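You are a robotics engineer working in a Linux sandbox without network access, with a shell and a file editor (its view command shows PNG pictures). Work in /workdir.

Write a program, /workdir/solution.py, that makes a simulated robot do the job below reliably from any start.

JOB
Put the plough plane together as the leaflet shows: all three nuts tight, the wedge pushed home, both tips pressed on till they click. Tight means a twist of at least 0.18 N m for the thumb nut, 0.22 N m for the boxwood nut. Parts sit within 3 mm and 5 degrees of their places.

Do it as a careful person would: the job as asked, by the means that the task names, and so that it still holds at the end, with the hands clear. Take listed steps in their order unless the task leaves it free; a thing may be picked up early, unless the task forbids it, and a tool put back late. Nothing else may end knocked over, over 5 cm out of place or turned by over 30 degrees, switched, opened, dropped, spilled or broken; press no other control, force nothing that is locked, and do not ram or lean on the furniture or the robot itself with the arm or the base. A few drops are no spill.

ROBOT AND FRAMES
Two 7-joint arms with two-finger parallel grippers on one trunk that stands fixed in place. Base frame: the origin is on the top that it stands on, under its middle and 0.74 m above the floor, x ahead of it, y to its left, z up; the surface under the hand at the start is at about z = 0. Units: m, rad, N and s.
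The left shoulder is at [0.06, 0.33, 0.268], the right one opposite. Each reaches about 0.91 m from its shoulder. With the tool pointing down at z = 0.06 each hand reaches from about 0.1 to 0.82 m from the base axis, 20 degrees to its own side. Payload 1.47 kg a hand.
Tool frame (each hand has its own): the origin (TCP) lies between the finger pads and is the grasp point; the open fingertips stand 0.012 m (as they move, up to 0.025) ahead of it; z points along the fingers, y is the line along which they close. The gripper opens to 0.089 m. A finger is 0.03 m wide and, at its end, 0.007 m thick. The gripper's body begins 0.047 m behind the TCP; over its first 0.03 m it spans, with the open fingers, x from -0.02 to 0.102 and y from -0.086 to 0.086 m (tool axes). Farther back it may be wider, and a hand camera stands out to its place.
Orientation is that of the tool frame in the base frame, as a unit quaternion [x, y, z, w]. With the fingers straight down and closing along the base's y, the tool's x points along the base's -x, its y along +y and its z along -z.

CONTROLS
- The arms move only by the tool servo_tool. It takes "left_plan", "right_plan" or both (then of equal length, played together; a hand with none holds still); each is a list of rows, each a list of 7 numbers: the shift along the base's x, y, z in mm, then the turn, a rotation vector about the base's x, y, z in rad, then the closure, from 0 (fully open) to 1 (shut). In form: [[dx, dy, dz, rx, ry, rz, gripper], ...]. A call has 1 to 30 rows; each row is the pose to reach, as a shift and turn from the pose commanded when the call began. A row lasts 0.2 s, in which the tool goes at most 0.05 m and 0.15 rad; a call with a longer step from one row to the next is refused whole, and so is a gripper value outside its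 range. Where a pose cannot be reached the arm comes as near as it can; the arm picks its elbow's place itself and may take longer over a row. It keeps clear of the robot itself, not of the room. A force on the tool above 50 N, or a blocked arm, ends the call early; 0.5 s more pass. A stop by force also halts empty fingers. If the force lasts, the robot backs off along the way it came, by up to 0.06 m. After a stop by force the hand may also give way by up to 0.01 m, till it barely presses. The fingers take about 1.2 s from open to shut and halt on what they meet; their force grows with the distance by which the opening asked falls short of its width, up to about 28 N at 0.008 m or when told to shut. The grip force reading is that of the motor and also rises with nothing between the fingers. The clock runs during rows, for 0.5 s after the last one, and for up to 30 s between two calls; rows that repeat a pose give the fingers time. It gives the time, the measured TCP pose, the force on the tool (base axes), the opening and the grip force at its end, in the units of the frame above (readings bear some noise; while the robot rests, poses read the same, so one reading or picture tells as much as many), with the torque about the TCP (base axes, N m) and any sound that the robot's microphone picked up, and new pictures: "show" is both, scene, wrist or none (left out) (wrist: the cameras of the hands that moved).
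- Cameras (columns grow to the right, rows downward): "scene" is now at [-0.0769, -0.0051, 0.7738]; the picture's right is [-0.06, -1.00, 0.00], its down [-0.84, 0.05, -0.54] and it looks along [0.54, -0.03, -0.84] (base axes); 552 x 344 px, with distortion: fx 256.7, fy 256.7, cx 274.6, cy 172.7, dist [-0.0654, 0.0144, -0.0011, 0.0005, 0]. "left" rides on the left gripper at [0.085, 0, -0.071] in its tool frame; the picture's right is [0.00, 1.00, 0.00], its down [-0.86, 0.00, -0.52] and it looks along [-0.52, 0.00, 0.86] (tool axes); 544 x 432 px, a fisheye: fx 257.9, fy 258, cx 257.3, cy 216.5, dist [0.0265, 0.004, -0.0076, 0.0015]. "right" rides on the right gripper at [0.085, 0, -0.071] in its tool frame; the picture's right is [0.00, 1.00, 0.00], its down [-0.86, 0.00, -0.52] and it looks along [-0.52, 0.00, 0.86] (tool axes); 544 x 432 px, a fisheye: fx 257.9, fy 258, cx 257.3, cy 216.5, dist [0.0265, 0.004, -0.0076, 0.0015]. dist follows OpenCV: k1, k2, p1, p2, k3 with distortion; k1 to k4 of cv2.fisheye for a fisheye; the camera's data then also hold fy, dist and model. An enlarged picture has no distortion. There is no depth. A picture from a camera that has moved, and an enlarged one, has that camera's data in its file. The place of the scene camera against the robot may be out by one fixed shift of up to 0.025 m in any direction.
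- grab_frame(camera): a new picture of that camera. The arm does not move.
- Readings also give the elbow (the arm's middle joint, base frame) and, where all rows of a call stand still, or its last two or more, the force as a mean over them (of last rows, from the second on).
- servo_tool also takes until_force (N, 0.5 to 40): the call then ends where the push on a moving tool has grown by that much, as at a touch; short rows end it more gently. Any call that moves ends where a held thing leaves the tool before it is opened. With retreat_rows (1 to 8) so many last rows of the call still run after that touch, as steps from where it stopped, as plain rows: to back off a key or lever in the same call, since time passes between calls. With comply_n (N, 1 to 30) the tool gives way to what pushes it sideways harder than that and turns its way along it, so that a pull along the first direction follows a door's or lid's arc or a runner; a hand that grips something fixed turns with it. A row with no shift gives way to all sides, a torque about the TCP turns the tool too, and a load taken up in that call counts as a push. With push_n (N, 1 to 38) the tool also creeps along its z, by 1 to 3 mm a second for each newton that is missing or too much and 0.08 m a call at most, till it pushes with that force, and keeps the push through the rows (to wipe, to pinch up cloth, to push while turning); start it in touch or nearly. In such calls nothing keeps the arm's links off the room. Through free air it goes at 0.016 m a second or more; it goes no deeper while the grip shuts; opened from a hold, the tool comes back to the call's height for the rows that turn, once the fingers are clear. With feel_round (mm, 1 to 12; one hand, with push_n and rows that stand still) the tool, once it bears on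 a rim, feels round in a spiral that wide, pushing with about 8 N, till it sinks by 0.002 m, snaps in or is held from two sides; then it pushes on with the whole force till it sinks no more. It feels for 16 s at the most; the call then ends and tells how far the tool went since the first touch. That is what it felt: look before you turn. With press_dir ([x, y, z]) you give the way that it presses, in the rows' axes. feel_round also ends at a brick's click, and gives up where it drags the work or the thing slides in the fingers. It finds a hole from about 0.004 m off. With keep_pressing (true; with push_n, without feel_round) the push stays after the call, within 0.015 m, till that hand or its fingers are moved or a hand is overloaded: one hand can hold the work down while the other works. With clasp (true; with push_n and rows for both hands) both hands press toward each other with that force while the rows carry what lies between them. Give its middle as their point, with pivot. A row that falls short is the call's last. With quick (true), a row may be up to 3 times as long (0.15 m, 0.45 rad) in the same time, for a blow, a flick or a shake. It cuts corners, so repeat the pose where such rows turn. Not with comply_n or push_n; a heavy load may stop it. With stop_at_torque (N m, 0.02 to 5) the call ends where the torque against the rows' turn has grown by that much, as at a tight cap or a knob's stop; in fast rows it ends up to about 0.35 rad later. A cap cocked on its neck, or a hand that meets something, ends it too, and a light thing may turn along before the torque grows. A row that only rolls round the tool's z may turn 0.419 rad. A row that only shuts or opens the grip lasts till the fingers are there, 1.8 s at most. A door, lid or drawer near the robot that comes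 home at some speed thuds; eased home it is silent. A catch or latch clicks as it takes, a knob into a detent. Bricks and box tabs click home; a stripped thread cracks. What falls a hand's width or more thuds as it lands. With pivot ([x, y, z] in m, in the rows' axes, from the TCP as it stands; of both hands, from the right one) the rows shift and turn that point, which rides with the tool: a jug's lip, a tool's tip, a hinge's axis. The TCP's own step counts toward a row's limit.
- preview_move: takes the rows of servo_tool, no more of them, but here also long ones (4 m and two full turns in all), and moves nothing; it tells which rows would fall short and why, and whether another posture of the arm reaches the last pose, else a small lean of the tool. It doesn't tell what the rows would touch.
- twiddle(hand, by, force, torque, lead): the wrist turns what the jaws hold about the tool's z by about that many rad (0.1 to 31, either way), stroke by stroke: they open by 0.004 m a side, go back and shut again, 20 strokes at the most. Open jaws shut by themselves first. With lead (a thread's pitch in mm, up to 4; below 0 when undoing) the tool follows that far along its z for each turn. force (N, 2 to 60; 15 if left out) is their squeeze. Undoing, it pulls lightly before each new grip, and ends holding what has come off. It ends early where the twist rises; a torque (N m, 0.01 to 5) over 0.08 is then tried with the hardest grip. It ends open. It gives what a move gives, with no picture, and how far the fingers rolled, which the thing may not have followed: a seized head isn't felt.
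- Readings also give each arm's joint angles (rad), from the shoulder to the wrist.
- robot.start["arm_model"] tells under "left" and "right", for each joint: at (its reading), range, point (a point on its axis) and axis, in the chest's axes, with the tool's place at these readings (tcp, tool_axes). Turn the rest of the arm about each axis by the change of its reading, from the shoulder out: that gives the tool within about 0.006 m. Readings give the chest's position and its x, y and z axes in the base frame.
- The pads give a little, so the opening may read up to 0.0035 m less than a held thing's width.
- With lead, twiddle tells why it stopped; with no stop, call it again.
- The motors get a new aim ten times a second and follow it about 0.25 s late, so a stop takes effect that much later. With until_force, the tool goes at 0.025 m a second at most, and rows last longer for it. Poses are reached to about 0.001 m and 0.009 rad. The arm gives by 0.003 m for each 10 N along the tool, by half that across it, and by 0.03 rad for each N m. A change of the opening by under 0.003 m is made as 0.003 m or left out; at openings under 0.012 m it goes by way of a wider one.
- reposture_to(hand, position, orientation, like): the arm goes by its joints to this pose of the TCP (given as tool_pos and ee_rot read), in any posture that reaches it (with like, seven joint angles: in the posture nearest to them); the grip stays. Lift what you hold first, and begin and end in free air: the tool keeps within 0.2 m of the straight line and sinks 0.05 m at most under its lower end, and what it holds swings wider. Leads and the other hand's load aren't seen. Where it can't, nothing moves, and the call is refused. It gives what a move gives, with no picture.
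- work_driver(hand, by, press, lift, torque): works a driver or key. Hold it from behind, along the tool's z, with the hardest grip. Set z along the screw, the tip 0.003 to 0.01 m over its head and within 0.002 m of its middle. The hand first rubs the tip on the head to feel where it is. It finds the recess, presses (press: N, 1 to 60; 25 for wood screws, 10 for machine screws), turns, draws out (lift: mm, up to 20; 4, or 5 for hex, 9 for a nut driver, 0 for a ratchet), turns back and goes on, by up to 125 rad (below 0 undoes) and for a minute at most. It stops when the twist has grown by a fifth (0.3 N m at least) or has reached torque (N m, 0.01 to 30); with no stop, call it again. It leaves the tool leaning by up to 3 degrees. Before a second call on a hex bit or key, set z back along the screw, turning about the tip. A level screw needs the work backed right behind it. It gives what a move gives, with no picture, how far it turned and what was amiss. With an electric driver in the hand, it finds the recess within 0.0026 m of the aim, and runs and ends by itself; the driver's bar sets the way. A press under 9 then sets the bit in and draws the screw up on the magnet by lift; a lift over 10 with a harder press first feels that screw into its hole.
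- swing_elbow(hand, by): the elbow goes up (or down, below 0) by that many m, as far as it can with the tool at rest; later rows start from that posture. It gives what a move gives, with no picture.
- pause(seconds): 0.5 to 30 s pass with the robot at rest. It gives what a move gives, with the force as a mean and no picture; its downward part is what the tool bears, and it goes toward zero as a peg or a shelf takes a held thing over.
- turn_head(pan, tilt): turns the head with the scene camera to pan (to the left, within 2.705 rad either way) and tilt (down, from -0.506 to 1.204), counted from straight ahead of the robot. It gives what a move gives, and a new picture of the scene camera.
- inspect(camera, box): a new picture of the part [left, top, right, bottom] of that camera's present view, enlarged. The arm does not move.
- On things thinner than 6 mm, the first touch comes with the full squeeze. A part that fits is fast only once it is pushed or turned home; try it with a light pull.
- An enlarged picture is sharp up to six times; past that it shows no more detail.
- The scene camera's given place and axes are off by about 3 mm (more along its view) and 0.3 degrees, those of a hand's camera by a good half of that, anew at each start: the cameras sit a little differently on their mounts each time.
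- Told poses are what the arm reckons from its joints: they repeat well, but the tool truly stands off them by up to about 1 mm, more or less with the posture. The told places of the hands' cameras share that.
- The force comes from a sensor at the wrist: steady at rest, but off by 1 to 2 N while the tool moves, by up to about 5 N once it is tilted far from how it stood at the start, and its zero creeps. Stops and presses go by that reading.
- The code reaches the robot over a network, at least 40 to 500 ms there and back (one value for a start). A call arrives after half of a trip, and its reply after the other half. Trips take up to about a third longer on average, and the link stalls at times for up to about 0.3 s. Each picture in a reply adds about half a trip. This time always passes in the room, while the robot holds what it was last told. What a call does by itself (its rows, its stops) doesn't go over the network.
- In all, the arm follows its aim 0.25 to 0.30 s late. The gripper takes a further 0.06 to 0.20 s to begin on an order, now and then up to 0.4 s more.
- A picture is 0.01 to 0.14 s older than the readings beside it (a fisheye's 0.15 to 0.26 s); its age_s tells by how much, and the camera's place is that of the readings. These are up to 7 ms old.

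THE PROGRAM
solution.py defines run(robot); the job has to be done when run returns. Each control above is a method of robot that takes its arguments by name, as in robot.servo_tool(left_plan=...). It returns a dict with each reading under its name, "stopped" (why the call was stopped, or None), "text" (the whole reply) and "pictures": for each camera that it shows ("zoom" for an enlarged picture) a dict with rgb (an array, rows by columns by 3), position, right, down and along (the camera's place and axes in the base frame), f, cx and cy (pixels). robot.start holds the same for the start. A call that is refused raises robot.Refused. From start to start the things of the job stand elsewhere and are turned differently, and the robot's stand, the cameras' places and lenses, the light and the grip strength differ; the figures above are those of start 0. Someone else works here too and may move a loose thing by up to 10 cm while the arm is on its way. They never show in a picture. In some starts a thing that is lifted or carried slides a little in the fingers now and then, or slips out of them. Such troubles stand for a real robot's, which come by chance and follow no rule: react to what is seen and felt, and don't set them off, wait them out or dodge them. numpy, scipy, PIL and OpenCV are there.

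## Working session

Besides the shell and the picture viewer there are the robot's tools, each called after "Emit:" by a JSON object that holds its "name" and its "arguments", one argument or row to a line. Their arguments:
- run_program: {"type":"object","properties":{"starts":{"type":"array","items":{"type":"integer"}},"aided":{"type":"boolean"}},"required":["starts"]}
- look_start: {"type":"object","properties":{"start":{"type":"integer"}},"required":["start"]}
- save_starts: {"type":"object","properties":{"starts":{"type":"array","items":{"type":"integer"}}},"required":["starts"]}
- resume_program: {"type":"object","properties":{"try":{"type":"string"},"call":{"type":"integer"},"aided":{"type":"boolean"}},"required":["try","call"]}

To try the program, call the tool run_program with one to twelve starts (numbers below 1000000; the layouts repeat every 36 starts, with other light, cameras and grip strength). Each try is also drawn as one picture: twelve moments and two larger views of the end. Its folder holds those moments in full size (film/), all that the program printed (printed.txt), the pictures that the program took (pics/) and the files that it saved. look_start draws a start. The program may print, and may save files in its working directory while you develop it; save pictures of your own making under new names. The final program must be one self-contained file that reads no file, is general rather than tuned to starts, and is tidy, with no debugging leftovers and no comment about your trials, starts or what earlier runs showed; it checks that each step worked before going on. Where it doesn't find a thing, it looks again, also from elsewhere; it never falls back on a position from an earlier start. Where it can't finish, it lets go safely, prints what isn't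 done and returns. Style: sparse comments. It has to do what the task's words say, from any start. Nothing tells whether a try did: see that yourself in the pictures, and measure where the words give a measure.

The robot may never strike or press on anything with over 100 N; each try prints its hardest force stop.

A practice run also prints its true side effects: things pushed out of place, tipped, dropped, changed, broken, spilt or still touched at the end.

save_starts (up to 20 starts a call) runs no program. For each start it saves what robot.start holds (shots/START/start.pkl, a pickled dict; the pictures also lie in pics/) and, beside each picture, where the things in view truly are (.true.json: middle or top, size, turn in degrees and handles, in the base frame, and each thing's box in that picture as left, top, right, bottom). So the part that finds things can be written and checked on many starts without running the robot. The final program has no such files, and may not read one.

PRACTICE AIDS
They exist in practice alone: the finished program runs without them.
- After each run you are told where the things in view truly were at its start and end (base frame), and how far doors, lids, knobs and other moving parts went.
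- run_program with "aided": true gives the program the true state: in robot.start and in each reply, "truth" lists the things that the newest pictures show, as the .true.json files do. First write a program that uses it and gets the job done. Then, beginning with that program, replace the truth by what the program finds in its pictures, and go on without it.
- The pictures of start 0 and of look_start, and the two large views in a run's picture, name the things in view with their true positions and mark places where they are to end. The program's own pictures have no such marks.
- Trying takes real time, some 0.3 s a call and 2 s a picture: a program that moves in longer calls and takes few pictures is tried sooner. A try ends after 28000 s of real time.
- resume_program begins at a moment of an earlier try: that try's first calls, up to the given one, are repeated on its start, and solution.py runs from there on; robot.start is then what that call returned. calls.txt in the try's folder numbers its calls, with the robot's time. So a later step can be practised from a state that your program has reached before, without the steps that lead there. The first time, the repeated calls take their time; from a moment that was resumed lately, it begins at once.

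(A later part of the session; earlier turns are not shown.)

View /tmp/m.png

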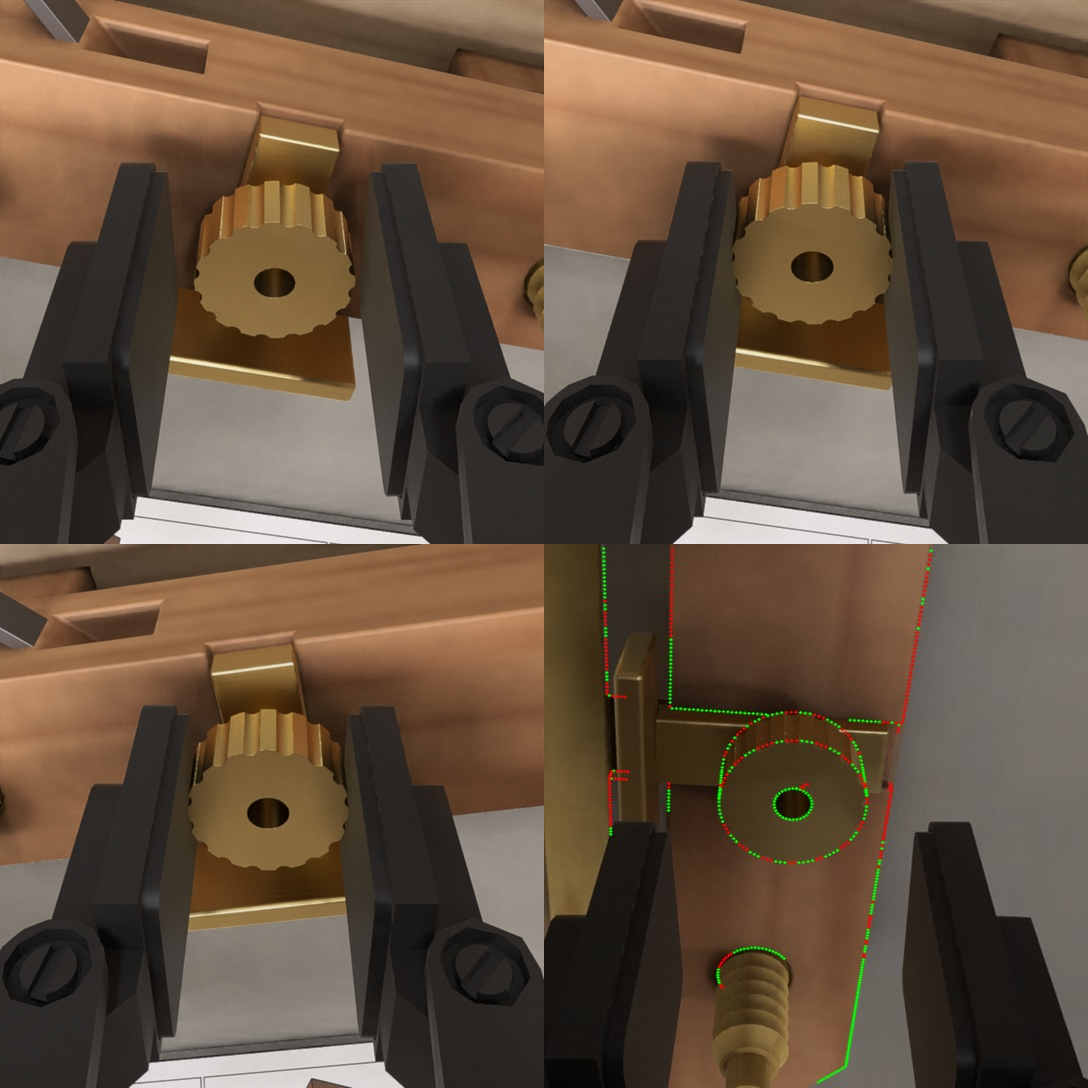

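```bash
cd /workdir && wc -l dev/*.py && cat dev/h_job.py
```

```text
   117 dev/a_geom.py
   128 dev/b_arm.py
    38 dev/base0.py
   330 dev/c_rig.py
   242 dev/d_shape.py
    11 dev/data.py
    80 dev/dbg.py
   152 dev/e_parts.py
     9 dev/ed.py
   182 dev/f_find.py
    61 dev/g_plan.py
   111 dev/geo_fit.py
    17 dev/geo_fit3.py
   120 dev/geo_lib.py
   769 dev/h_job.py
    49 dev/kin0.py
    22 dev/lib.py
    93 dev/mock.py
    25 dev/mock_patch.py
     5 dev/mock_patch_clean.py
     3 dev/old_consts.py
    25 dev/old_photo_run.py
    11 dev/truth.py
  2600 total


# ---------------------------------------------------------------- the hands

class Hands:
    """Parks and moves the two arms, one at a time."""

    def __init__(self, robot):
        self.rig = Rig(robot)
        self.room = self.rig.room
        self.hand = None
        self.parked, self.calibrated = set(), set()
        self.grasp = self.carried = None
        self.chance = np.random.default_rng(0)

    @property
    def free_hand(self):
        """The hand that is farther from the wall."""
        return min(HANDS, key=lambda h: self.room.fence.inv()(self.rig.arms[h].shoulder)[1])

    def park(self, h):
        if h in self.parked:
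            return
        rig, arm = self.rig, self.rig.arms[h]
        bearings = arm.side * vec(0.6, 0.3, 0, 0.9, -0.25, 1.3, 1.7)
        spots = [Pose(arm.shoulder + reach * level(b) + rise * UP, pointing(b))
                 for reach, rise in ((0.33, 0.17), (0.36, 0.09)) for b in bearings]
        costs = rate(rig, h, spots, OPEN) + 0.08 * np.arange(len(spots))
        self.go(h, [(spots[i], ()) for i in np.argsort(costs) if costs[i] < np.inf])
        self.parked.add(h)
        rig.resting[h] = rig.body(h)

    def use(self, h):
        self.park(opposite(h))
        if h not in self.calibrated and h in self.parked:
            self.calibrate(h)
        self.parked.discard(h)
        self.hand = h

    def calibrate(self, h):
        """Find how the hand's camera truly sits, from where it sees the open fingertips."""
        rig = self.rig
        if rig.width(h) < OPEN - 0.002:
            rig.grip(h, OPEN)
        views = [rig.zoom(h, rig.pose(h)([0, y, 0.003]), 0.06) for y in (-0.047, 0.047)]
        tool = rig.pose(h)
        for view in views:
            view.blockers = []
        axes = tool.m @ CAMERA.m
        seen, support = best_of(fit(views, fingertip_shape(0.0888), tool.shifted(axes[:, 2] * depth), 0.007, rise=0.003, axes=axes)
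                                for depth in (0, 0.003, -0.003, 0.006, -0.006))
        log('calib', h, -tool.inv()(seen.p) / MM, support)  #DBG
        if support > 0.75:
            rig.lens_error[h] = -tool.inv()(seen.p)
            self.calibrated.add(h)

    def go(self, h, options):
        """Travel to the first goal to which there is a clear way, and tell which it was."""
        rig, shoulder = self.rig, self.rig.arms[h].shoulder
        bearing = heading(self.room.fence.p - shoulder)
        for via in (None, Pose((shoulder + 0.42 * level(bearing)) * [1, 1, 0] + 0.22 * UP, pointing(bearing))):
            if via is not None and options:
                log('via')  #DBG
                dump(self, 'noway', h=h, options=[((g.p, g.m), [(x.p, x.m) for x in then]) for g, then in options])  #DBG
                rig.travel(h, via)
            for i, (goal, then) in enumerate(options[:8]):
                legs = rig.plan(h, goal, then)
                if legs:
                    rig.travel(h, goal, then, legs)
                    return i
        raise Awkward(f"the {h} arm has no clear way")

    def look_out(self, point, size=0.42):
        """A picture of a place from well above it, with the hand that gets there best."""
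        rig, options = self.rig, {}
        for h in HANDS:
            poses = [Pose(point * [1, 1, 0] + 0.2 * UP - back * level(a), pointing(a, -lean))
                     for back, lean in ((0, 0), (-0.05, 0.1), (0.15, -0.6)) for a in ROUND[::2]]
            costs = rate(rig, h, poses, OPEN) + 0.02 * np.arange(len(poses)) + (h != self.hand) * 0.3 + (h != self.free_hand) * 0.4
            options[costs.min()] = h, [(poses[i], ()) for i in np.argsort(costs) if costs[i] < np.inf]
        h, goals = options[min(options)]
        self.use(h)
        self.go(h, goals)
        return rig.zoom(h, point, size)


# ---------------------------------------------------------------- looking

NEEDED = {STOCK: 1, COLLAR: 2, NUT: 2, WASHER: 2, STOP: 1, THUMB: 1, WEDGE: 1, TIP: 2}


class Eyes(Hands):
    """Keeps the room's picture up to date."""

    def find_fence(self):
        """Find the fence with the head's camera, and set that camera right by those of the hands."""
        rig, room = self.rig, self.room
        seen = next(filter(None, (self.spot_fence(pan) for pan in (None, 0.0, 0.5, -0.5))), None)
        if seen is None:
            raise Failed("the fence is nowhere to be seen")
        room.fence = flat(seen.p * [1, 1, 0], seen.yaw)
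        fits = [fit([rig.zoom(h, room.fence.p, 0.36)], FENCE, room.fence, 0.03, 0.02) for h in HANDS]
        log('fence', seen.p, [(x.p, round(s, 2)) for x, s in fits])  #DBG
        places = [pose.p for pose, support in fits if support > 0.55]
        if not places:
            pose, support = fit([self.look_out(room.fence.p)], FENCE, room.fence, 0.03, 0.02)
            places = [pose.p if support > 0.4 else room.fence.p]
        room.fence = flat(np.mean(places, 0), seen.yaw)
        rig.lens_error["scene"] = room.fence.p - seen.p

    def spot_fence(self, pan):
        rig = self.rig
        if pan is not None:
            rig.turn_head(pan, 1.0)
        chart = Chart([rig.lens["scene"]], vec(0.45, 0, 0), 0.6, 0.004)
        for pose in chart.scan(FENCE, turns(80), chart.spots(chart.tint["red"], 0.012), 3, 0.04):
            view = rig.zoom("scene", pose.p, 0.3)
            pose = fit([view], FENCE, pose, 0.012, 0.08)[0]
            pose, support = fit([view], FENCE, pose, 0.004, 0.01, rise=0.015)
            if support > 0.55:
                return pose

    def missing(self):
        counts = {kind: count - sum(p.kind is kind for p in self.room.parts) for kind, count in NEEDED.items()}
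        return {kind: count for kind, count in counts.items() if count > 0}

    def survey(self, wide=False):
        """Look the table over with the head's camera, the arms out of the way."""
        rig, room = self.rig, self.room
        for h in (opposite(self.free_hand), self.free_hand):
            self.park(h)
        spots = grid([-.36, -.12, .12, .36], [-.55, -.18, .18, .55] if wide else [-.18, .18], [0])
        spots = flat(room.fence.p, heading(rig.lens["scene"].told.m[:, 2]))(spots)
        views = [rig.zoom("scene", spot, 0.3) for spot in spots if room.far_things(spot + 0.3 * UP) > -0.1]
        balls = rig.balls()
        if room.leaflet is None:
            chart = Chart([rig.lens["scene"], *views], room.fence([0, 0.25, 0]), 0.75, 0.004, room.shapes(), balls)
            rests = [flat([0, 0, 0], room.fence.yaw + a) for a in np.arange(-0.3, 0.31, 0.02)]
            pose, support = fixture(chart, LEAFLET, rests, room.fence(grid(np.arange(-.3, .3, .008), np.arange(.12, .32, .008), [0])))
            log('leaflet', pose and pose.p, support)  #DBG
            room.leaflet = pose if support > 0.3 else None
        if room.rack is None:
            chart = Chart(views, room.fence.p, 0.5, 0.0025, room.shapes(), balls)
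            pose, support = fixture(chart, RACK, turns(80, [0.055, 0, 0]), chart.spots(chart.tint["red"] | chart.tint["yellow"], 0.008))
            log('rack', pose and pose.p, support)  #DBG
            room.rack = pose if support > 0.45 else None
        self.notice(views, room.fence.p, 0.75 if wide else 0.55, balls)

    def notice(self, views, middle, half, balls):
        """Add the missing parts that these pictures show."""
        room = self.room
        for peg in (room.rack * peg for peg in PEGS if room.rack is not None):
            if WASHER in self.missing() and all(norm(p.pose.p - peg.p) > 0.01 for p in room.parts):
                pose, support = best_of(fit([v], WASHER.shape, peg, 0.005) for v in views if v.inside(v.project(peg.p), 15))
                room.parts += [Part(WASHER, pose)] * bool(support > 0.6)
        detect(views, middle, half, self.missing(), room, balls)
        log('noticed', *[f'{p.kind.name} {p.pose.p / MM} {getattr(p, "support", 0):.2f};' for p in room.parts if not p.fitted], 'missing', [k.name for k in self.missing()])  #DBG

    def search(self, near=None, kind=None):
        """Look from one place after another till no part of this kind, or none at all, is missing."""
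        rig, room = self.rig, self.room
        away = unit((room.fence.p - rig.lens["scene"].told.p) * [1, 1, 0])
        hidden_places = [room.fence.p + 0.17 * away, vec(0.17, 0, 0)]
        everywhere = room.fence(grid([0, -.28, .28], [.13, -.15], [0]))
        for place in [near] * (near is not None) + ["table", *hidden_places] + ["wide", *everywhere] * (kind is not None):
            if not (kind in self.missing() if kind else self.missing()):
                return
            try:
                if isinstance(place, str):
                    self.survey(place == "wide")
                else:
                    self.notice([self.look_out(place)], place, 0.25, rig.balls([opposite(self.hand)]))
            except Failed as trouble:
                print(f"Could not look there: {trouble}.")

    def lose(self, part, why):
        self.room.parts.remove(part)
        raise Missing(part, why)

    def close_look(self, part):
        """Measure a part that lies under the hand, and its neighbours."""
        rig, room, kind, h = self.rig, self.room, part.kind, self.hand
        view = rig.zoom(h, part.middle, max(0.125, 2 * kind.radius + 0.05))
        pose, support = fit([view], kind.shape, part.pose, 0.011, 0 if kind.round else 0.12, others=room.shapes(part))
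        if kind is STOP:
            pose, support = self.lie_of(part, view, pose)
        log('look', kind.name, (pose.p - part.pose.p) / MM, np.degrees(wrap(pose.yaw - part.pose.yaw)), support, 'tilt', np.degrees(pose.tilt), truth_note(rig, kind, pose))  #DBG
        overlay(view, 'look', [(kind.shape, pose, room.shapes(part))])  #DBG
        if support < 0.45:
            self.lose(part, "is not where it was")
        part.pose = pose
        for other in room.parts:
            if other is not part and not other.fitted and other.distance(part.corners).min() < 0.04:
                pose, support = fit([view], other.kind.shape, other.pose, 0.006, 0 if other.kind.round else 0.03, others=room.shapes(other))
                other.pose = pose if support > 0.55 else other.pose

    def lie_of(self, part, view, pose):
        """The pose of a part that may be propped up on something."""
        kind, others = part.kind, self.room.shapes(part)
        lying = flat(pose.p * [1, 1, 0], pose.yaw)
        best = fit([view], kind.shape, lying, 0.008, 0.1, others=others)
        if best[1] > 0.72:
            return best
        chart = Chart([view], part.middle, 0.1, 0.0012, self.room.shapes(part, RACK, *self.room.parts))
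        spots = part.middle * [1, 1, 0] + grid(*[np.arange(-.036, .037, .0024)] * 2, [0])
        for guess in [pose, *chart.scan(kind.shape, propped(kind), spots, 5, 0.004)]:
            for reach in (0.004, 0.002):
                guess, support = fit([view], kind.shape, guess, reach, 0.1, 0.006, 0.2, others)
            best = max(best, (guess, support - 0.06), key=lambda pair: pair[1])
        return best


# ---------------------------------------------------------------- taking and carrying

class Carrier(Eyes):
    def take(self, part, choose):
        """Pick the part up with the best of the grasps that `choose` offers."""
        rig = self.rig
        for attempt in range(4):
            options = choose()
            if not options:
                raise Failed(f"no hand can get at the {part.kind.name}")
            h, expected = options[0].hand, part.pose
            options = [g for g in options if g.hand == h]
            self.use(h)
            grasp = options[self.go(h, [(backed(part.pose * g.tool), [part.pose * g.tool]) for g in options])]
            if abs(rig.width(h) - grasp.width - SLACK) > 0.002:
                rig.grip(h, grasp.width + SLACK)
            if not blind(self.room, part, [part.pose * grasp.tool])[0]:
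                self.close_look(part)
            goal = part.pose * grasp.tool
            off, angle = expected.gap(part.pose)
            if off < 0.012 and angle < 0.12 and rate(rig, h, [goal], grasp.width + SLACK, part)[0] < np.inf:
                break
        else:
            raise Failed(f"the {part.kind.name} cannot be made out")
        reply = rig.follow(h, steps(rig.pose(h), backed(goal, 0.03)) + steps(backed(goal, 0.03), goal, 0.006), until_force=6)
        if not reply["stopped"]:
            rig.grip(h, 0)
        if not 0.75 * grasp.width - 0.002 < rig.width(h) < grasp.width + 0.003:
            rig.grip(h, max(rig.width(h) + 0.004, grasp.width + SLACK))
            rig.move(h, backed(goal))
            self.lose(part, "was not caught by the fingers")
        self.carried, self.grasp, part.held = part, grasp, True
        balls = part.kind.balls()
        rig.load[h] = np.c_[grasp.tool.inv()(balls[:, :3]), balls[:, 3]]
        rig.least_width[h] = 0.75 * grasp.width - 0.002

    def let_go(self, slack=SLACK):
        rig, h, part = self.rig, self.hand, self.carried
        part.pose, part.held = rig.pose(h) * self.grasp.tool.inv(), False
        rig.load[h], rig.least_width[h], self.carried = np.zeros((0, 4)), -1.0, None
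        rig.grip(h, self.grasp.width + slack)
        return part

    def put_down(self, worth):
        """Set the part down on a free spot; `worth` tells what it would cost to take it up from there."""
        rig, room, h, grasp, kind = self.rig, self.room, self.hand, self.grasp, self.carried.kind
        origin = rig.pose(h) * grasp.tool.inv()
        spots = room.fence(grid(np.arange(-.36, .37, .03), np.arange(-.24, .2, .03), [0]))
        spots = spots[np.argsort(0.5 * norm(spots - origin.p) + np.abs(norm(spots - rig.arms[self.free_hand].shoulder) - 0.56))]
        found, outline = [], kind.corners[::len(kind.corners) // 40 + 1]
        for spot in spots:
            places = [flat(spot, origin.yaw + turn) for turn in (0, .5, -.5, 1, -1, 1.5, -1.5, 2.2, -2.2)]
            points = np.array([x(outline) for x in places])
            free = (room.near_things(points, table=False).min(1) > 0.028) & (room.far_things(points).min(1) > 0.05)
            places = [x for x, ok in zip(places, free) if ok]
            if not places or any(norm(spot - x.p) < 0.05 for _, x in found):
                continue
            costs = rate(rig, h, [x * grasp.tool for x in places], grasp.width + SLACK) + 0.03 * np.arange(len(places))
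            found += [(0.4 * costs[i] + worth(Part(kind, places[i])), places[i]) for i in np.argsort(costs)[:2] if costs[i] < np.inf]
< truncated lines 297-502 >
...ight(self, seat):
        """The part's pose on its way in, by a picture from where the hand is, and the support for it."""
        rig, kind, part = self.rig, seat.kind, seat.part
        way = self.room.fence.m @ seat.way
        view = rig.zoom(self.hand, seat.place(kind.middle) + way * 0.012, min(0.26, 2 * kind.radius + 0.06))
        if kind is not TIP:
            self.locate(seat, view)
        across = unit(np.cross(UP, way if kind is WEDGE else seat.place.p - view.pose.p))
        best = None, 0.0
        expected = (part.pose.p - seat.place.p) @ way
        for out in sorted(np.arange(0, seat.depth + 0.004, 0.004), key=lambda d: abs(d - expected)):
            best = max(best, fit([view], kind.shape, seat.place.shifted(way * out), 0.003, 0 if kind.round else 0.03,
                                 others=self.room.shapes(part), axes=np.c_[way, across, np.cross(way, across)]), key=lambda pair: pair[1])
            if best[1] > 0.58:
                break
        log('gap', kind.name, best[0] and seat.place.inv()(best[0].p) / MM, best[1], best[0] and truth_note(rig, kind, best[0]), truth_note(rig, STOCK, seat.place * seat.pose.inv() * self.stock.pose) * seat.on_stock)  #DBG
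        overlay(view, 'gap', [(kind.shape, best[0] or seat.place, self.room.shapes(part)), self.drawn])  #DBG
        return best

    # ------------------------------------------------------------ putting it on

    def nudge(self, seat, index, size):
        """One of a round of small offsets across the way in, first along the direction that the camera judges worst."""
        if seat.kind is WEDGE:
            return size * UP * ((index + 1) // 2) * (-1) ** index
        first = level(heading(self.rig.pose(self.hand).m[:, 0]))
        return size * NUDGES[index % len(NUDGES)] @ [-first, np.cross(UP, first)]

    def feel_in(self, seat, goal, inside, force, size):
        """Get the part started by light touches; returns the goal as corrected by them."""
        rig, h, way = self.rig, self.hand, self.room.fence.m @ seat.way
        for index in range(len(NUDGES)):
            aim = goal.shifted(self.nudge(seat, index, size))
            rig.move(h, aim.shifted(way * (seat.depth + 0.005)), 0.01)
            rig.move(h, aim.shifted(way * (seat.depth - inside)), 0.0006 * force, until_force=force)
            left = (rig.pose(h).p - goal.p) @ way
            log('feel', index, 'in by', (seat.depth - left) / MM)  #DBG
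            if left < seat.depth - inside + 0.0015:
                return aim
            rig.shift(h, way * 0.004)
        raise Failed(f"the {seat.kind.name} does not go in")

    def leave_on(self, seat, slack=SLACK):
        seat.part = self.let_go(slack)
        seat.part.fitted = True

    def slide_on(self, seat):
        rig, h = self.rig, self.hand
        goal = self.feel_in(seat, self.bring(seat), 0.007, 5, 0.0012)
        lifts = np.arange(0, 0.02, 0.0005)
        spare = rig.hand_clearance(h, goal.p + lifts[:, None] * UP, np.tile(goal.m, (len(lifts), 1, 1)), self.grasp.width + SLACK)
        lift = lifts[np.argmax(spare > 0.001)]
        for twist in (0, 0, 0.05, -0.05):
            low = goal.turned(UP * twist * (seat.kind is STOP), seat.place.p).shifted(UP * (lift - 0.002))
            rig.move(h, low, 0.005, until_force=7 if seat.kind is STOP else 18)
            log('lift', lift / MM, 'short by', (rig.reading(h).p - goal.p) / MM)  #DBG
            if (rig.reading(h).p - goal.p)[2] < lift + 0.0015:
                break
        self.leave_on(seat)
        rig.move(h, goal.shifted(UP * (seat.depth + 0.012)))

    def press(self, seat, out, opening, force):
        """Press the part down with the fingertips, which stand this far apart, and tell how far it then stands out."""
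        rig, h = self.rig, self.hand
        top = seat.place.p + UP * ({STOCK: 0.030, STOP: 0.0057}.get(seat.kind, seat.kind.height) + finger_reach(opening))
        goal = Pose(top + seat.place.m @ [0, -0.002, 0] * (seat.kind is STOCK), pointing(heading(rig.pose(h).m[:, 0])))
        above = goal.shifted(UP * (max(out, seat.depth - seat.kind.height) + 0.014))
        rig.move(h, Pose(rig.pose(h).p + UP * max(0, above.p[2] - rig.pose(h).p[2]), rig.pose(h).m))
        rig.grip(h, opening)
        rig.move(h, above, 0.01)
        rig.move(h, goal.shifted(-UP * 0.001 * force), 0.004, until_force=force)
        out = (rig.reading(h).p - goal.p)[2]
        log('pressed to', (rig.reading(h).p - goal.p) / MM)  #DBG
        rig.move(h, above.shifted(UP * 0.01))
        return out

    def tamp(self, seat):
        """Make sure that the part lies on its seat: by sight or, where that leaves a doubt, by pressing it down."""
        part = seat.part
        pose, support = self.sight(seat)
        out = (pose.p - seat.place.p)[2] if support > 0.42 else seat.depth
        for force in (15, 25):
            if out > 0.0015:
                out = self.press(seat, out, {STOCK: 0.013, STOP: 0.0095}.get(seat.kind, 0.021), force)
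        part.pose = pose if support > 0.42 and abs((pose.p - seat.place.p)[2] - out) < 0.003 else seat.place.shifted(UP * out)
        if out < -0.003:
            seat.part = None
            self.lose(part, "is not on its seat")
        if out > 0.002:
            part.fitted, seat.part = False, None
            raise Failed(f"the {seat.kind.name} does not go down")

    def start_nut(self, seat):
        rig, h, thread = self.rig, self.hand, THREADS[seat.kind]
        goal = self.feel_in(seat, self.bring(seat), 0.007, 5, 0.0012) if seat.kind is NUT else self.bring(seat)
        if seat.kind is THUMB:
            goal = goal.shifted(self.nudge(seat, seat.starts - 1, 0.0009))
            rig.move(h, goal.shifted(UP * (seat.depth + 0.004)), 0.01)
        idle = rig.force(h)[2]
        rig.move(h, goal, 0.0025, until_force=5)
        axis = goal(self.grasp.tool.inv().p)
        touch = goal.shifted(UP * ((rig.pose(h).p - goal.p)[2] - 0.001))
        log('touch at', (rig.pose(h).p - goal.p) / MM)  #DBG
        rig.row(h, touch, self.grasp.width - 0.004)
        rig.follow(h, [touch.turned(-UP * a, axis).shifted(-UP * thread.pitch * a / 2 / np.pi)
                       for a in np.linspace(0, seat.sweep, int(seat.sweep / 0.14) + 2)], stop_at_torque=1.5 * thread.snug)
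        rig.shift(h, UP * 0.0055, rest=3)
        log('pull', rig.force(h)[2] - idle)  #DBG
        if rig.force(h)[2] - idle > -1.8:
            rig.grip(h, 0)
            raise Failed(f"the {seat.kind.name} has not taken the thread")
        seat.hub = heading(goal.m[:, 0])
        rig.shift(h, -UP * 0.004)
        self.leave_on(seat, 0.0065)
        seat.part.pose = seat.place.shifted(UP * (thread.run - thread.pitch * seat.sweep / 2 / np.pi))

    def roll(self, angle, width, sink=0.0, lift=0.0, end=None, **options):
        """Set the fingers to this width, then roll the upright tool."""
        rig, h = self.rig, self.hand
        rows, n = [rig.row(h, rig.pose(h), width)], int(abs(angle) / 0.41) + 1
        rows += [[0, 0, (lift - sink * i / n) / MM, 0, 0, angle * i / n, rig.closure[h]] for i in range(0 if lift else 1, n + 1)]
        if end is not None:
            rows.append([*map(float, (end - rig.pose(h).p) / MM), 0, 0, angle, rig.closure[h]])
        return rig.servo(h, rows, **options)

    def tighten(self, seat):
        rig, h, kind, thread = self.rig, self.hand, seat.kind, THREADS[seat.kind]
        _, _, width, low = kind.grips[0]
        hub = seat.place.p + UP * (low + finger_reach(width))
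        out, sink = (seat.part.pose.p - seat.place.p)[2], thread.pitch * seat.sweep / 2 / np.pi

        def regrip(behind=0.0):
            turned = (seat.hub - heading(rig.pose(h).m[:, 0]) + 0.3) % (2 * np.pi) - 0.3
            self.roll(float(turned - behind), width + 0.0065, lift=0.008 * (kind is THUMB), end=hub + UP * out)

        if rig.pose(h).tilt > 0.012 or norm((rig.pose(h).p - hub)[:2]) > 0.002:
            rig.move(h, Pose(hub + UP * max(out, rig.pose(h).p[2] - hub[2]), pointing(heading(rig.pose(h).m[:, 0]))))
        for stroke in range(int(1.4 * thread.run / sink) + 2):
            regrip()
            reply = self.roll(-float(seat.sweep), width - 0.004, min(sink, out + 0.0005), stop_at_torque=thread.snug)
            out = max(0.0, out - sink)
            if reply["stopped"]:
                break
        last = seat.sweep / 2 - 0.5
        regrip(last if kind is NUT else last + wrap(2 * (seat.hub - last - self.room.fence.yaw - QUARTER - 0.25)) / 2)
        for attempt in range(4):
            reply = rig.call("twiddle", hand=h, by=3, lead=thread.pitch / MM, torque=thread.tight)
            rig.aim[h] = rig.reading(h)
            tight = "rose to the torque" in str(reply["stopped"])
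            if tight:
                break
        rig.row(h, rig.pose(h), max(rig.width(h), width + 0.0065))
        rig.shift(h, UP * 0.04)
        seat.part.pose = seat.place
        if self.gap(seat) > 0.0025 or not tight:
            raise Failed(f"the {kind.name} is not tight on its seat")

    def enter_wedge(self, seat):
        rig, h, way = self.rig, self.hand, self.room.fence.m @ seat.way
        goal = self.feel_in(seat, self.bring(seat), 0.018, 2, 0.0014)
        rig.move(h, goal.shifted(way * 0.014), 0.003, until_force=5)
        if (rig.pose(h).p - goal.p) @ way > 0.022:
            raise Failed("the wedge sticks")
        self.leave_on(seat, 0.006)
        rig.shift(h, UP * 0.022)

    def drive_wedge(self, seat):
        """Push the wedge's head with the side of the shut fingers till its taper binds."""
        rig, h, way = self.rig, self.hand, self.room.fence.m @ seat.way
        facing = min((heading(way), heading(-way)), key=lambda a: abs(wrap(a - heading(rig.pose(h).m[:, 0]))))
        for force in (7, 9, 13, 18):
            out = self.gap(seat) if force > 7 else (seat.part.pose.p - seat.place.p) @ way
            if out < -0.0005:
                break
            home = Pose(seat.place([0.062, 0, -0.004]) + UP * finger_reach(0), pointing(facing))
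            behind = home.shifted(way * (out + 0.008))
            rig.move(h, behind.shifted(UP * max(0.024, rig.pose(h).p[2] - behind.p[2])))
            if rig.width(h) > 0.003:
                rig.grip(h, 0)
            rig.move(h, behind, 0.01)
            rig.move(h, home.shifted(-way * 0.02), 0.004, until_force=force)
            log('pushed to', (rig.reading(h).p - home.p) @ way / MM)  #DBG
            rig.move(h, home.shifted(way * 0.008), 0.01)
            rig.move(h, home.shifted(UP * 0.062 - way * 0.025 * (level(facing) @ way > 0)))
            seat.part.pose = seat.place
        if out > 0.002:
            raise Failed("the wedge does not go home")

    def set_tip(self, seat):
        rig, h = self.rig, self.hand
        goal, rig.clicked = self.bring(seat), False
        goal = self.feel_in(seat, goal.shifted(self.nudge(seat, 1, 0.0006)), 0.007, 3, 0.0012)
        rig.move(h, goal.shifted(-UP * 0.016), 0.002, until_force=14)
        log('tip at', (rig.reading(h).p - goal.p) / MM)  #DBG
        rig.move(h, goal.shifted(-UP * 0.001))
        self.leave_on(seat)
        rig.shift(h, UP * 0.035)

    def press_tip(self, seat):
        for force in (20, 30, None):
            out = self.gap(seat)
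            if self.rig.clicked:
                return
            if force:
                self.press(seat, out, 0, force)
        raise Failed("the tip has not clicked")

    # ------------------------------------------------------------ the whole

    def recover(self, seat, trouble):
        """Get the hand clear after a mishap, and find out where things are."""
        rig, h = self.rig, self.hand
        lost = trouble.part if isinstance(trouble, Missing) else None
        if self.carried and rig.width(h) < rig.least_width[h]:
            lost = self.let_go()
            self.room.parts.remove(lost)
        elif self.carried:
            self.draw_back(seat)
            if seat.starts % 3 == 0 or isinstance(trouble, Awkward):
                self.shelve(self.carried.kind)
        if lost:
            self.search(lost.middle * [1, 1, 0], lost.kind)

    def draw_back(self, seat):
        """Take the carried part out of its seat's way in, if it is there."""
        rig, h, way = self.rig, self.hand, self.room.fence.m @ seat.way
        rig.row(h, rig.pose(h), 0)
        if seat.place is not None:
            off = rig.pose(h)(self.grasp.tool.inv().p) - seat.place.p
            if norm(np.cross(off, way)) < 0.01 and off @ way < seat.depth + 0.008:
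                rig.shift(h, way * (seat.depth + 0.01 - off @ way), step=0.01)

    def fill(self, seat):
        trouble = None
        for attempt in range(14):
            try:
                if trouble:
                    self.recover(seat, trouble)
                trouble = None
                if seat.part is None and not self.carried:
                    self.pick(seat)
                if self.carried and self.carried.kind is not seat.kind:
                    self.shelve(self.carried.kind)
                if self.carried:
                    seat.starts += 1
                    seat.begin(seat)
                if seat.part:
                    return seat.finish(seat)
            except Hopeless:
                raise
            except Failed as failure:
                print(f"With the {seat.kind.name}: {failure}.")
                log('FAILED', failure, where())  #DBG
                trouble, seat.tries = failure, seat.tries + 1
        raise Hopeless(f"the {seat.kind.name} could not be fitted")

    def abandon(self):
        """Lower the carried part till it rests on whatever is below, and let go of it."""
        rig, h = self.rig, self.hand
        rig.shift(h, -UP * rig.pose(h).p[2], step=0.005, until_force=4)
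        self.let_go()
        rig.move(h, backed(rig.pose(h)))

    def withdraw(self, seat):
        """Let go of everything and move both hands clear."""
        unload = (lambda: self.draw_back(seat), lambda: self.shelve(self.carried.kind), self.abandon)
        for step in (*unload, *(lambda h=h: self.park(h) for h in HANDS)):
            try:
                if self.carried or step not in unload:
                    step()
            except Failed as trouble:
                print(f"While moving clear: {trouble}.")

    def run(self):
        done = 0
        try:
            self.find_fence()
            self.search()
            for seat in self.seats:
                if checkpoint(self, self.seats.index(seat)):  #DBG
                    continue  #DBG
                self.fill(seat)
                done += 1
        except Failed as trouble:
            print(f"Stopped: {trouble}. Not done: {', '.join(seat.kind.name for seat in self.seats[done:])}.")
        if self.room.fence is not None:
            self.withdraw(self.seats[done % len(self.seats)])
        if done == len(self.seats):
            print("The plough plane is assembled.")


def run(robot):
    Job(robot).run()
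```

```bash
cd /workdir && sed -n 255,470p dev/h_job.py
```

```text
    def put_down(self, worth):
        """Set the part down on a free spot; `worth` tells what it would cost to take it up from there."""
        rig, room, h, grasp, kind = self.rig, self.room, self.hand, self.grasp, self.carried.kind
        origin = rig.pose(h) * grasp.tool.inv()
        spots = room.fence(grid(np.arange(-.36, .37, .03), np.arange(-.24, .2, .03), [0]))
        spots = spots[np.argsort(0.5 * norm(spots - origin.p) + np.abs(norm(spots - rig.arms[self.free_hand].shoulder) - 0.56))]
        found, outline = [], kind.corners[::len(kind.corners) // 40 + 1]
        for spot in spots:
            places = [flat(spot, origin.yaw + turn) for turn in (0, .5, -.5, 1, -1, 1.5, -1.5, 2.2, -2.2)]
            points = np.array([x(outline) for x in places])
            free = (room.near_things(points, table=False).min(1) > 0.028) & (room.far_things(points).min(1) > 0.05)
            places = [x for x, ok in zip(places, free) if ok]
            if not places or any(norm(spot - x.p) < 0.05 for _, x in found):
                continue
            costs = rate(rig, h, [x * grasp.tool for x in places], grasp.width + SLACK) + 0.03 * np.arange(len(places))
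            found += [(0.4 * costs[i] + worth(Part(kind, places[i])), places[i]) for i in np.argsort(costs)[:2] if costs[i] < np.inf]
            if len(found) > 15 or any(cost < 0.8 for cost, _ in found):
                break
        places = [x for _, x in sorted(found, key=lambda pair: pair[0])]
        while places:
            place = places.pop(self.go(h, [((x * grasp.tool).shifted(0.025 * UP), [x * grasp.tool]) for x in places]))
            goal = place * grasp.tool
            rig.move(h, goal.shifted(-0.001 * UP), 0.004, until_force=4)
            if (rig.pose(h).p - goal.p)[2] < 0.008:
                self.let_go().pose = place
                rig.move(h, backed(goal))
                return
        raise Failed(f"there is no free spot for the {kind.name}")


# ---------------------------------------------------------------- the job

class Seat:
    """Where a part belongs in the fence's frame, from where it gets there, and how it is begun and finished."""

    def __init__(self, kind, place, depth, begin, finish, yaw=0.0, way=UP):
        self.kind, self.pose, self.depth, self.way = kind, flat(place, yaw), depth, way
        self.begin, self.finish = begin, finish
        self.on_stock = kind in (STOP, THUMB, WEDGE)
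        self.part = self.place = self.sweep = self.hub = None
        self.tries = self.starts = 0


class Thread:
    def __init__(self, run, pitch, snug, tight):
        self.run, self.pitch, self.snug, self.tight = run, pitch, snug, tight


THREADS = {THUMB: Thread(0.0062, 0.001, 0.08, 0.25), NUT: Thread(0.0102, 0.0018, 0.1, 0.3)}
SWEEPS = np.radians([300, 240, 210, 180, 120])
NUDGES = vec([0, 0], [1, 0], [-1, 0], [0, 1], [0, -1], [2, 0], [-2, 0], [3, 0], [-3, 0])
WEDGE_YAW = np.radians(-49.6)


class Job(Carrier):
    def __init__(self, robot):
        super().__init__(robot)
        slide, screw = (self.slide_on, self.tamp), (self.start_nut, self.tighten)

        def on_arms(kind, z, steps):
            return [Seat(kind, [x, 0, z], ARM_TOP - z, *steps) for x in (-ARM_X, ARM_X)]

        self.stock = Seat(STOCK, [0, -0.002, STOCK_SEAT], ARM_TOP - STOCK_SEAT, *slide)
        self.seats = [*on_arms(COLLAR, COLLAR_SEAT, slide), self.stock,
                      Seat(STOP, [0, -0.004, STOCK_TOP - 0.003], 0.013, *slide),
                      Seat(THUMB, [0, -0.004, STOCK_TOP + 0.0027], 0.0073, *screw),
                      *on_arms(WASHER, STOCK_TOP, slide), *on_arms(NUT, STOCK_TOP + 0.004, screw),
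                      Seat(WEDGE, [0.0259, -0.0221, STOCK_SEAT + 0.0095], 0.057, self.enter_wedge, self.drive_wedge, WEDGE_YAW, level(WEDGE_YAW)),
                      *on_arms(TIP, TIP_SEAT, (self.set_tip, self.press_tip))]

    # ------------------------------------------------------------ choosing

    def seatings(self, grasp, seat):
        """The tool's poses with the part on its seat, best first: each with its cost and the turn that a nut gets from there."""
        fence, h = self.room.fence, grasp.hand
        poses = [fence * seat.pose * flat([0, 0, 0], yaw) * grasp.tool for yaw in (ROUND if seat.kind.round else [0])]
        costs = rate(self.rig, h, [x.shifted(fence.m @ seat.way * 0.014) for x in poses], grasp.width + SLACK)
        out = [(cost, x, 0.0) for cost, x in zip(costs, poses)]
        if seat.kind in THREADS:
            bearing = heading(poses[0].p - self.rig.arms[h].shoulder)
            out = []
            for (i, x), sweep in ((a, b) for a in enumerate(poses) for b in SWEEPS):
                ends = heading(x.m[:, 0]) - vec(0, sweep)
                clear_of_shoe = seat.kind is not THUMB or np.abs(np.cos(ends - fence.yaw)).max() < 0.53
                if clear_of_shoe and abs(wrap(ends.mean() - bearing)) + sweep / 2 < 2.9:
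                    out.append((costs[i - int(sweep / 2 / ROUND[1])] + 0.1 * (SWEEPS[0] - sweep), x, sweep))
        return sorted((option for option in out if option[0] < np.inf), key=lambda option: option[0])

    def direct_grasps(self, part, seat):
        """Grasps from which the part can go straight to its seat, with their costs."""
        stances = STANCES[:1] if seat.kind in THREADS else [s for s in STANCES if abs(s[0]) <= 0.3]
        out, known = [], {}
        for cost, g in grasps(self.rig, part, part.kind.grips, stances)[:40]:
            key = g.hand, g.stance
            if key not in known:
                known[key] = min([option[0] for option in self.seatings(g, seat)], default=np.inf)
            out.append((cost + known[key] + 0.15 * (g.hand != self.hand), g))
        return [pair for pair in sorted(out, key=lambda pair: pair[0]) if pair[0] < 2.5]

    def shuffled(self, options, seat):
        """The grasps in the order of their costs, less strictly so after each failure."""
        return [g for _, g in sorted(options, key=lambda pair: pair[0] + 0.3 * seat.tries * self.chance.random())]

    def shelve(self, kind):
        """Put the carried part where it can well be taken for its seat."""
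        seat = next(s for s in self.seats if s.kind is kind and s.part is None)
        try:
            self.put_down(lambda part: min([cost for cost, _ in self.direct_grasps(part, seat)], default=9))
        except Awkward:
            if self.rig.pose(self.hand)(self.grasp.tool.inv().p)[2] < 0.02:
                self.abandon()
            raise

    def any_grasps(self, part):
        """Grasps that do for moving a part that lies awkwardly, or in the way, to a better spot."""
        return grasps(self.rig, part, part.kind.grips + part.kind.rough, STANCES)

    def pick(self, seat):
        """Get a part for this seat into a hand, or at least nearer to that."""
        room, kind = self.room, seat.kind
        if not any(p.kind is kind and not p.fitted for p in room.parts):
            self.search(kind=kind)
        loose = [p for p in room.parts if not p.fitted]
        part = min((p for p in loose if p.kind is kind), key=lambda p: norm(p.pose.p - room.fence.p), default=None)
        if part is None:
            raise Hopeless(f"no {kind.name} is to be seen")
        apart = {p: p.distance(part.corners).min() for p in loose if p is not part}
        neighbours = sorted((p for p in apart if apart[p] < 0.04), key=apart.get)
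        leaning = [p for p in neighbours if apart[p] < 0.005 and p.pose.tilt > 0.06 and self.any_grasps(p)]
        direct = self.direct_grasps(part, seat)
        log('== pick', kind.name, part.pose.p, [(round(c, 2), g.hand, g.stance[1:]) for c, g in direct[:2]])  #DBG
        if direct and part.pose.tilt < 0.06 and not leaning:
            return self.take(part, lambda: self.shuffled(self.direct_grasps(part, seat), seat))
        movable = next((p for p in [*leaning, part, *neighbours] if self.any_grasps(p)), None)
        if movable is None:
            self.lose(part, "lies where no hand can get at it")
        self.take(movable, lambda: self.shuffled(self.any_grasps(movable), seat))
        self.shelve(movable.kind)

    # ------------------------------------------------------------ measuring at the seat

    def locate(self, seat, view):
        """Update where the seat is, from the edges of what the part goes on."""
        room = self.room
        if seat.on_stock:
            shape, base, others = STOCK.shape, self.stock.pose, room.shapes(self.stock.part)
        elif seat.kind is STOCK:
            shape, base, others = FENCE, Pose(), room.shapes(FENCE)
        else:
            shape, base, others = POST_SHAPE, Pose(seat.pose.p * [1, 1, 0]), room.shapes(FENCE)
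        guess = seat.place * seat.pose.inv() * base
        pose, support = fit([view], shape, guess, 0.0035, 0 if shape is POST_SHAPE else 0.012, others=others)
        log('target', (pose.p - guess.p) / MM, np.degrees(wrap(pose.yaw - guess.yaw)), support)  #DBG
        self.drawn = shape, pose, others  #DBG
        _z = fit([view], shape, pose, 0.002, 0 if shape is POST_SHAPE else 0.005, rise=0.002, others=others); log('  z-free', (_z[0].p - pose.p) / MM, _z[1])  #DBG
        if support > 0.35:
            seat.place = pose * base.inv() * seat.pose
        if seat.kind is THUMB:
            pose, support = fit([view], STUD, seat.place, 0.0015, others=others)
            log('  stud', (pose.p - seat.place.p) / MM, support)  #DBG
            seat.place = pose if support > 0.55 else seat.place

    def measure_hold(self, view):
        """Update how the part sits in the fingers."""
        part, tool = self.carried, self.rig.pose(self.hand)
        kind, spin = part.kind, 0 if part.kind.round else 0.05
        expected, pose, support = tool * self.grasp.tool.inv(), None, 0.0
        for slid in (0, 0.003, 0.006, -0.003):
            found, merit = fit([view], kind.shape, expected.shifted(-UP * slid), 0.008 if kind is WEDGE else 0.004, spin, rise=0.002)
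            if pose is None or merit > support + 0.04:
                pose, support = found, merit
        free, better = fit([view], kind.shape, pose, 0.003, spin / 5, rise=0.003, rock=(0.002, 0.08) if kind is WEDGE else 0.06,
                           axes=rot(UP * heading(tool.m[:, 0])))
        log('held', flat([0, 0, 0], -heading(tool.m[:, 0]))(pose.p - expected.p) / MM, np.degrees(wrap(pose.yaw - expected.yaw)), support,  #DBG
            'free', flat([0, 0, 0], -heading(tool.m[:, 0]))(free.p - pose.p) / MM, np.degrees(tool.m.T @ rotvec(free.m @ pose.m.T)), better)  #DBG
        if better > support + 0.12 or kind is WEDGE:
            pose, support = free, better
        if support < 0.35:
            raise Awkward(f"the {kind.name} has shifted in the fingers")
        part.pose, self.grasp.tool = pose, pose.inv() * tool

    def bring(self, seat):
        """Carry the part in front of its seat, and return the tool's pose for the seat as the camera finds it."""
        rig, room, h, part = self.rig, self.room, self.hand, self.carried
        way = room.fence.m @ seat.way
        options = self.seatings(self.grasp, seat)
        choice = self.go(h, [(x.shifted(way * (seat.depth + 0.024)), [x.turned(-UP * a) for a in np.linspace(0, sweep, 4)])
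                             for _, x, sweep in options])
        seat.sweep = options[choice][2]
        part.pose = rig.pose(h) * self.grasp.tool.inv()
        if seat is self.seats[0]:
            pose, support = fit([rig.zoom(h, room.fence.p, 0.3)], FENCE, room.fence, 0.008, 0.02, others=room.shapes(FENCE))
            log('fence', (pose.p - room.fence.p) / MM, np.degrees(wrap(pose.yaw - room.fence.yaw)), support)  #DBG
            room.fence = pose if support > 0.5 else room.fence
        seat.place = (self.stock.part.pose * self.stock.pose.inv() if seat.on_stock else room.fence) * seat.pose
        entry = seat.place.p + way * seat.depth
        view = rig.zoom(h, (entry + part.middle) / 2, min(0.24, 2 * part.kind.radius + 0.055))
        self.measure_hold(view)
        self.locate(seat, view)
        overlay(view, 'bring', [(part.kind.shape, part.pose), self.drawn])  #DBG
        return (flat(seat.place.p, part.pose.yaw) if part.kind.round else seat.place) * self.grasp.tool

    def gap(self, seat):
        """How far the part stands out from its seat."""
        rig, h, part = self.rig, self.hand, seat.part
        facing = heading(rig.pose(h).m[:, 0])
        for turn in (None, 0, 0.9, -0.9):
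            if turn is not None:
                spot = (part.middle + (seat.kind is WEDGE) * 0.037 * part.pose.m[:, 0]) * [1, 1, 0] + UP * (ARM_TOP + 0.04)
                legs = rig.plan(h, Pose(spot, pointing(facing + turn)))
                if not legs:
                    continue
                rig.travel(h, Pose(spot, pointing(facing + turn)), legs=legs)
                rig.grip(h, 0.04)
            pose, support = self.sight(seat)
```

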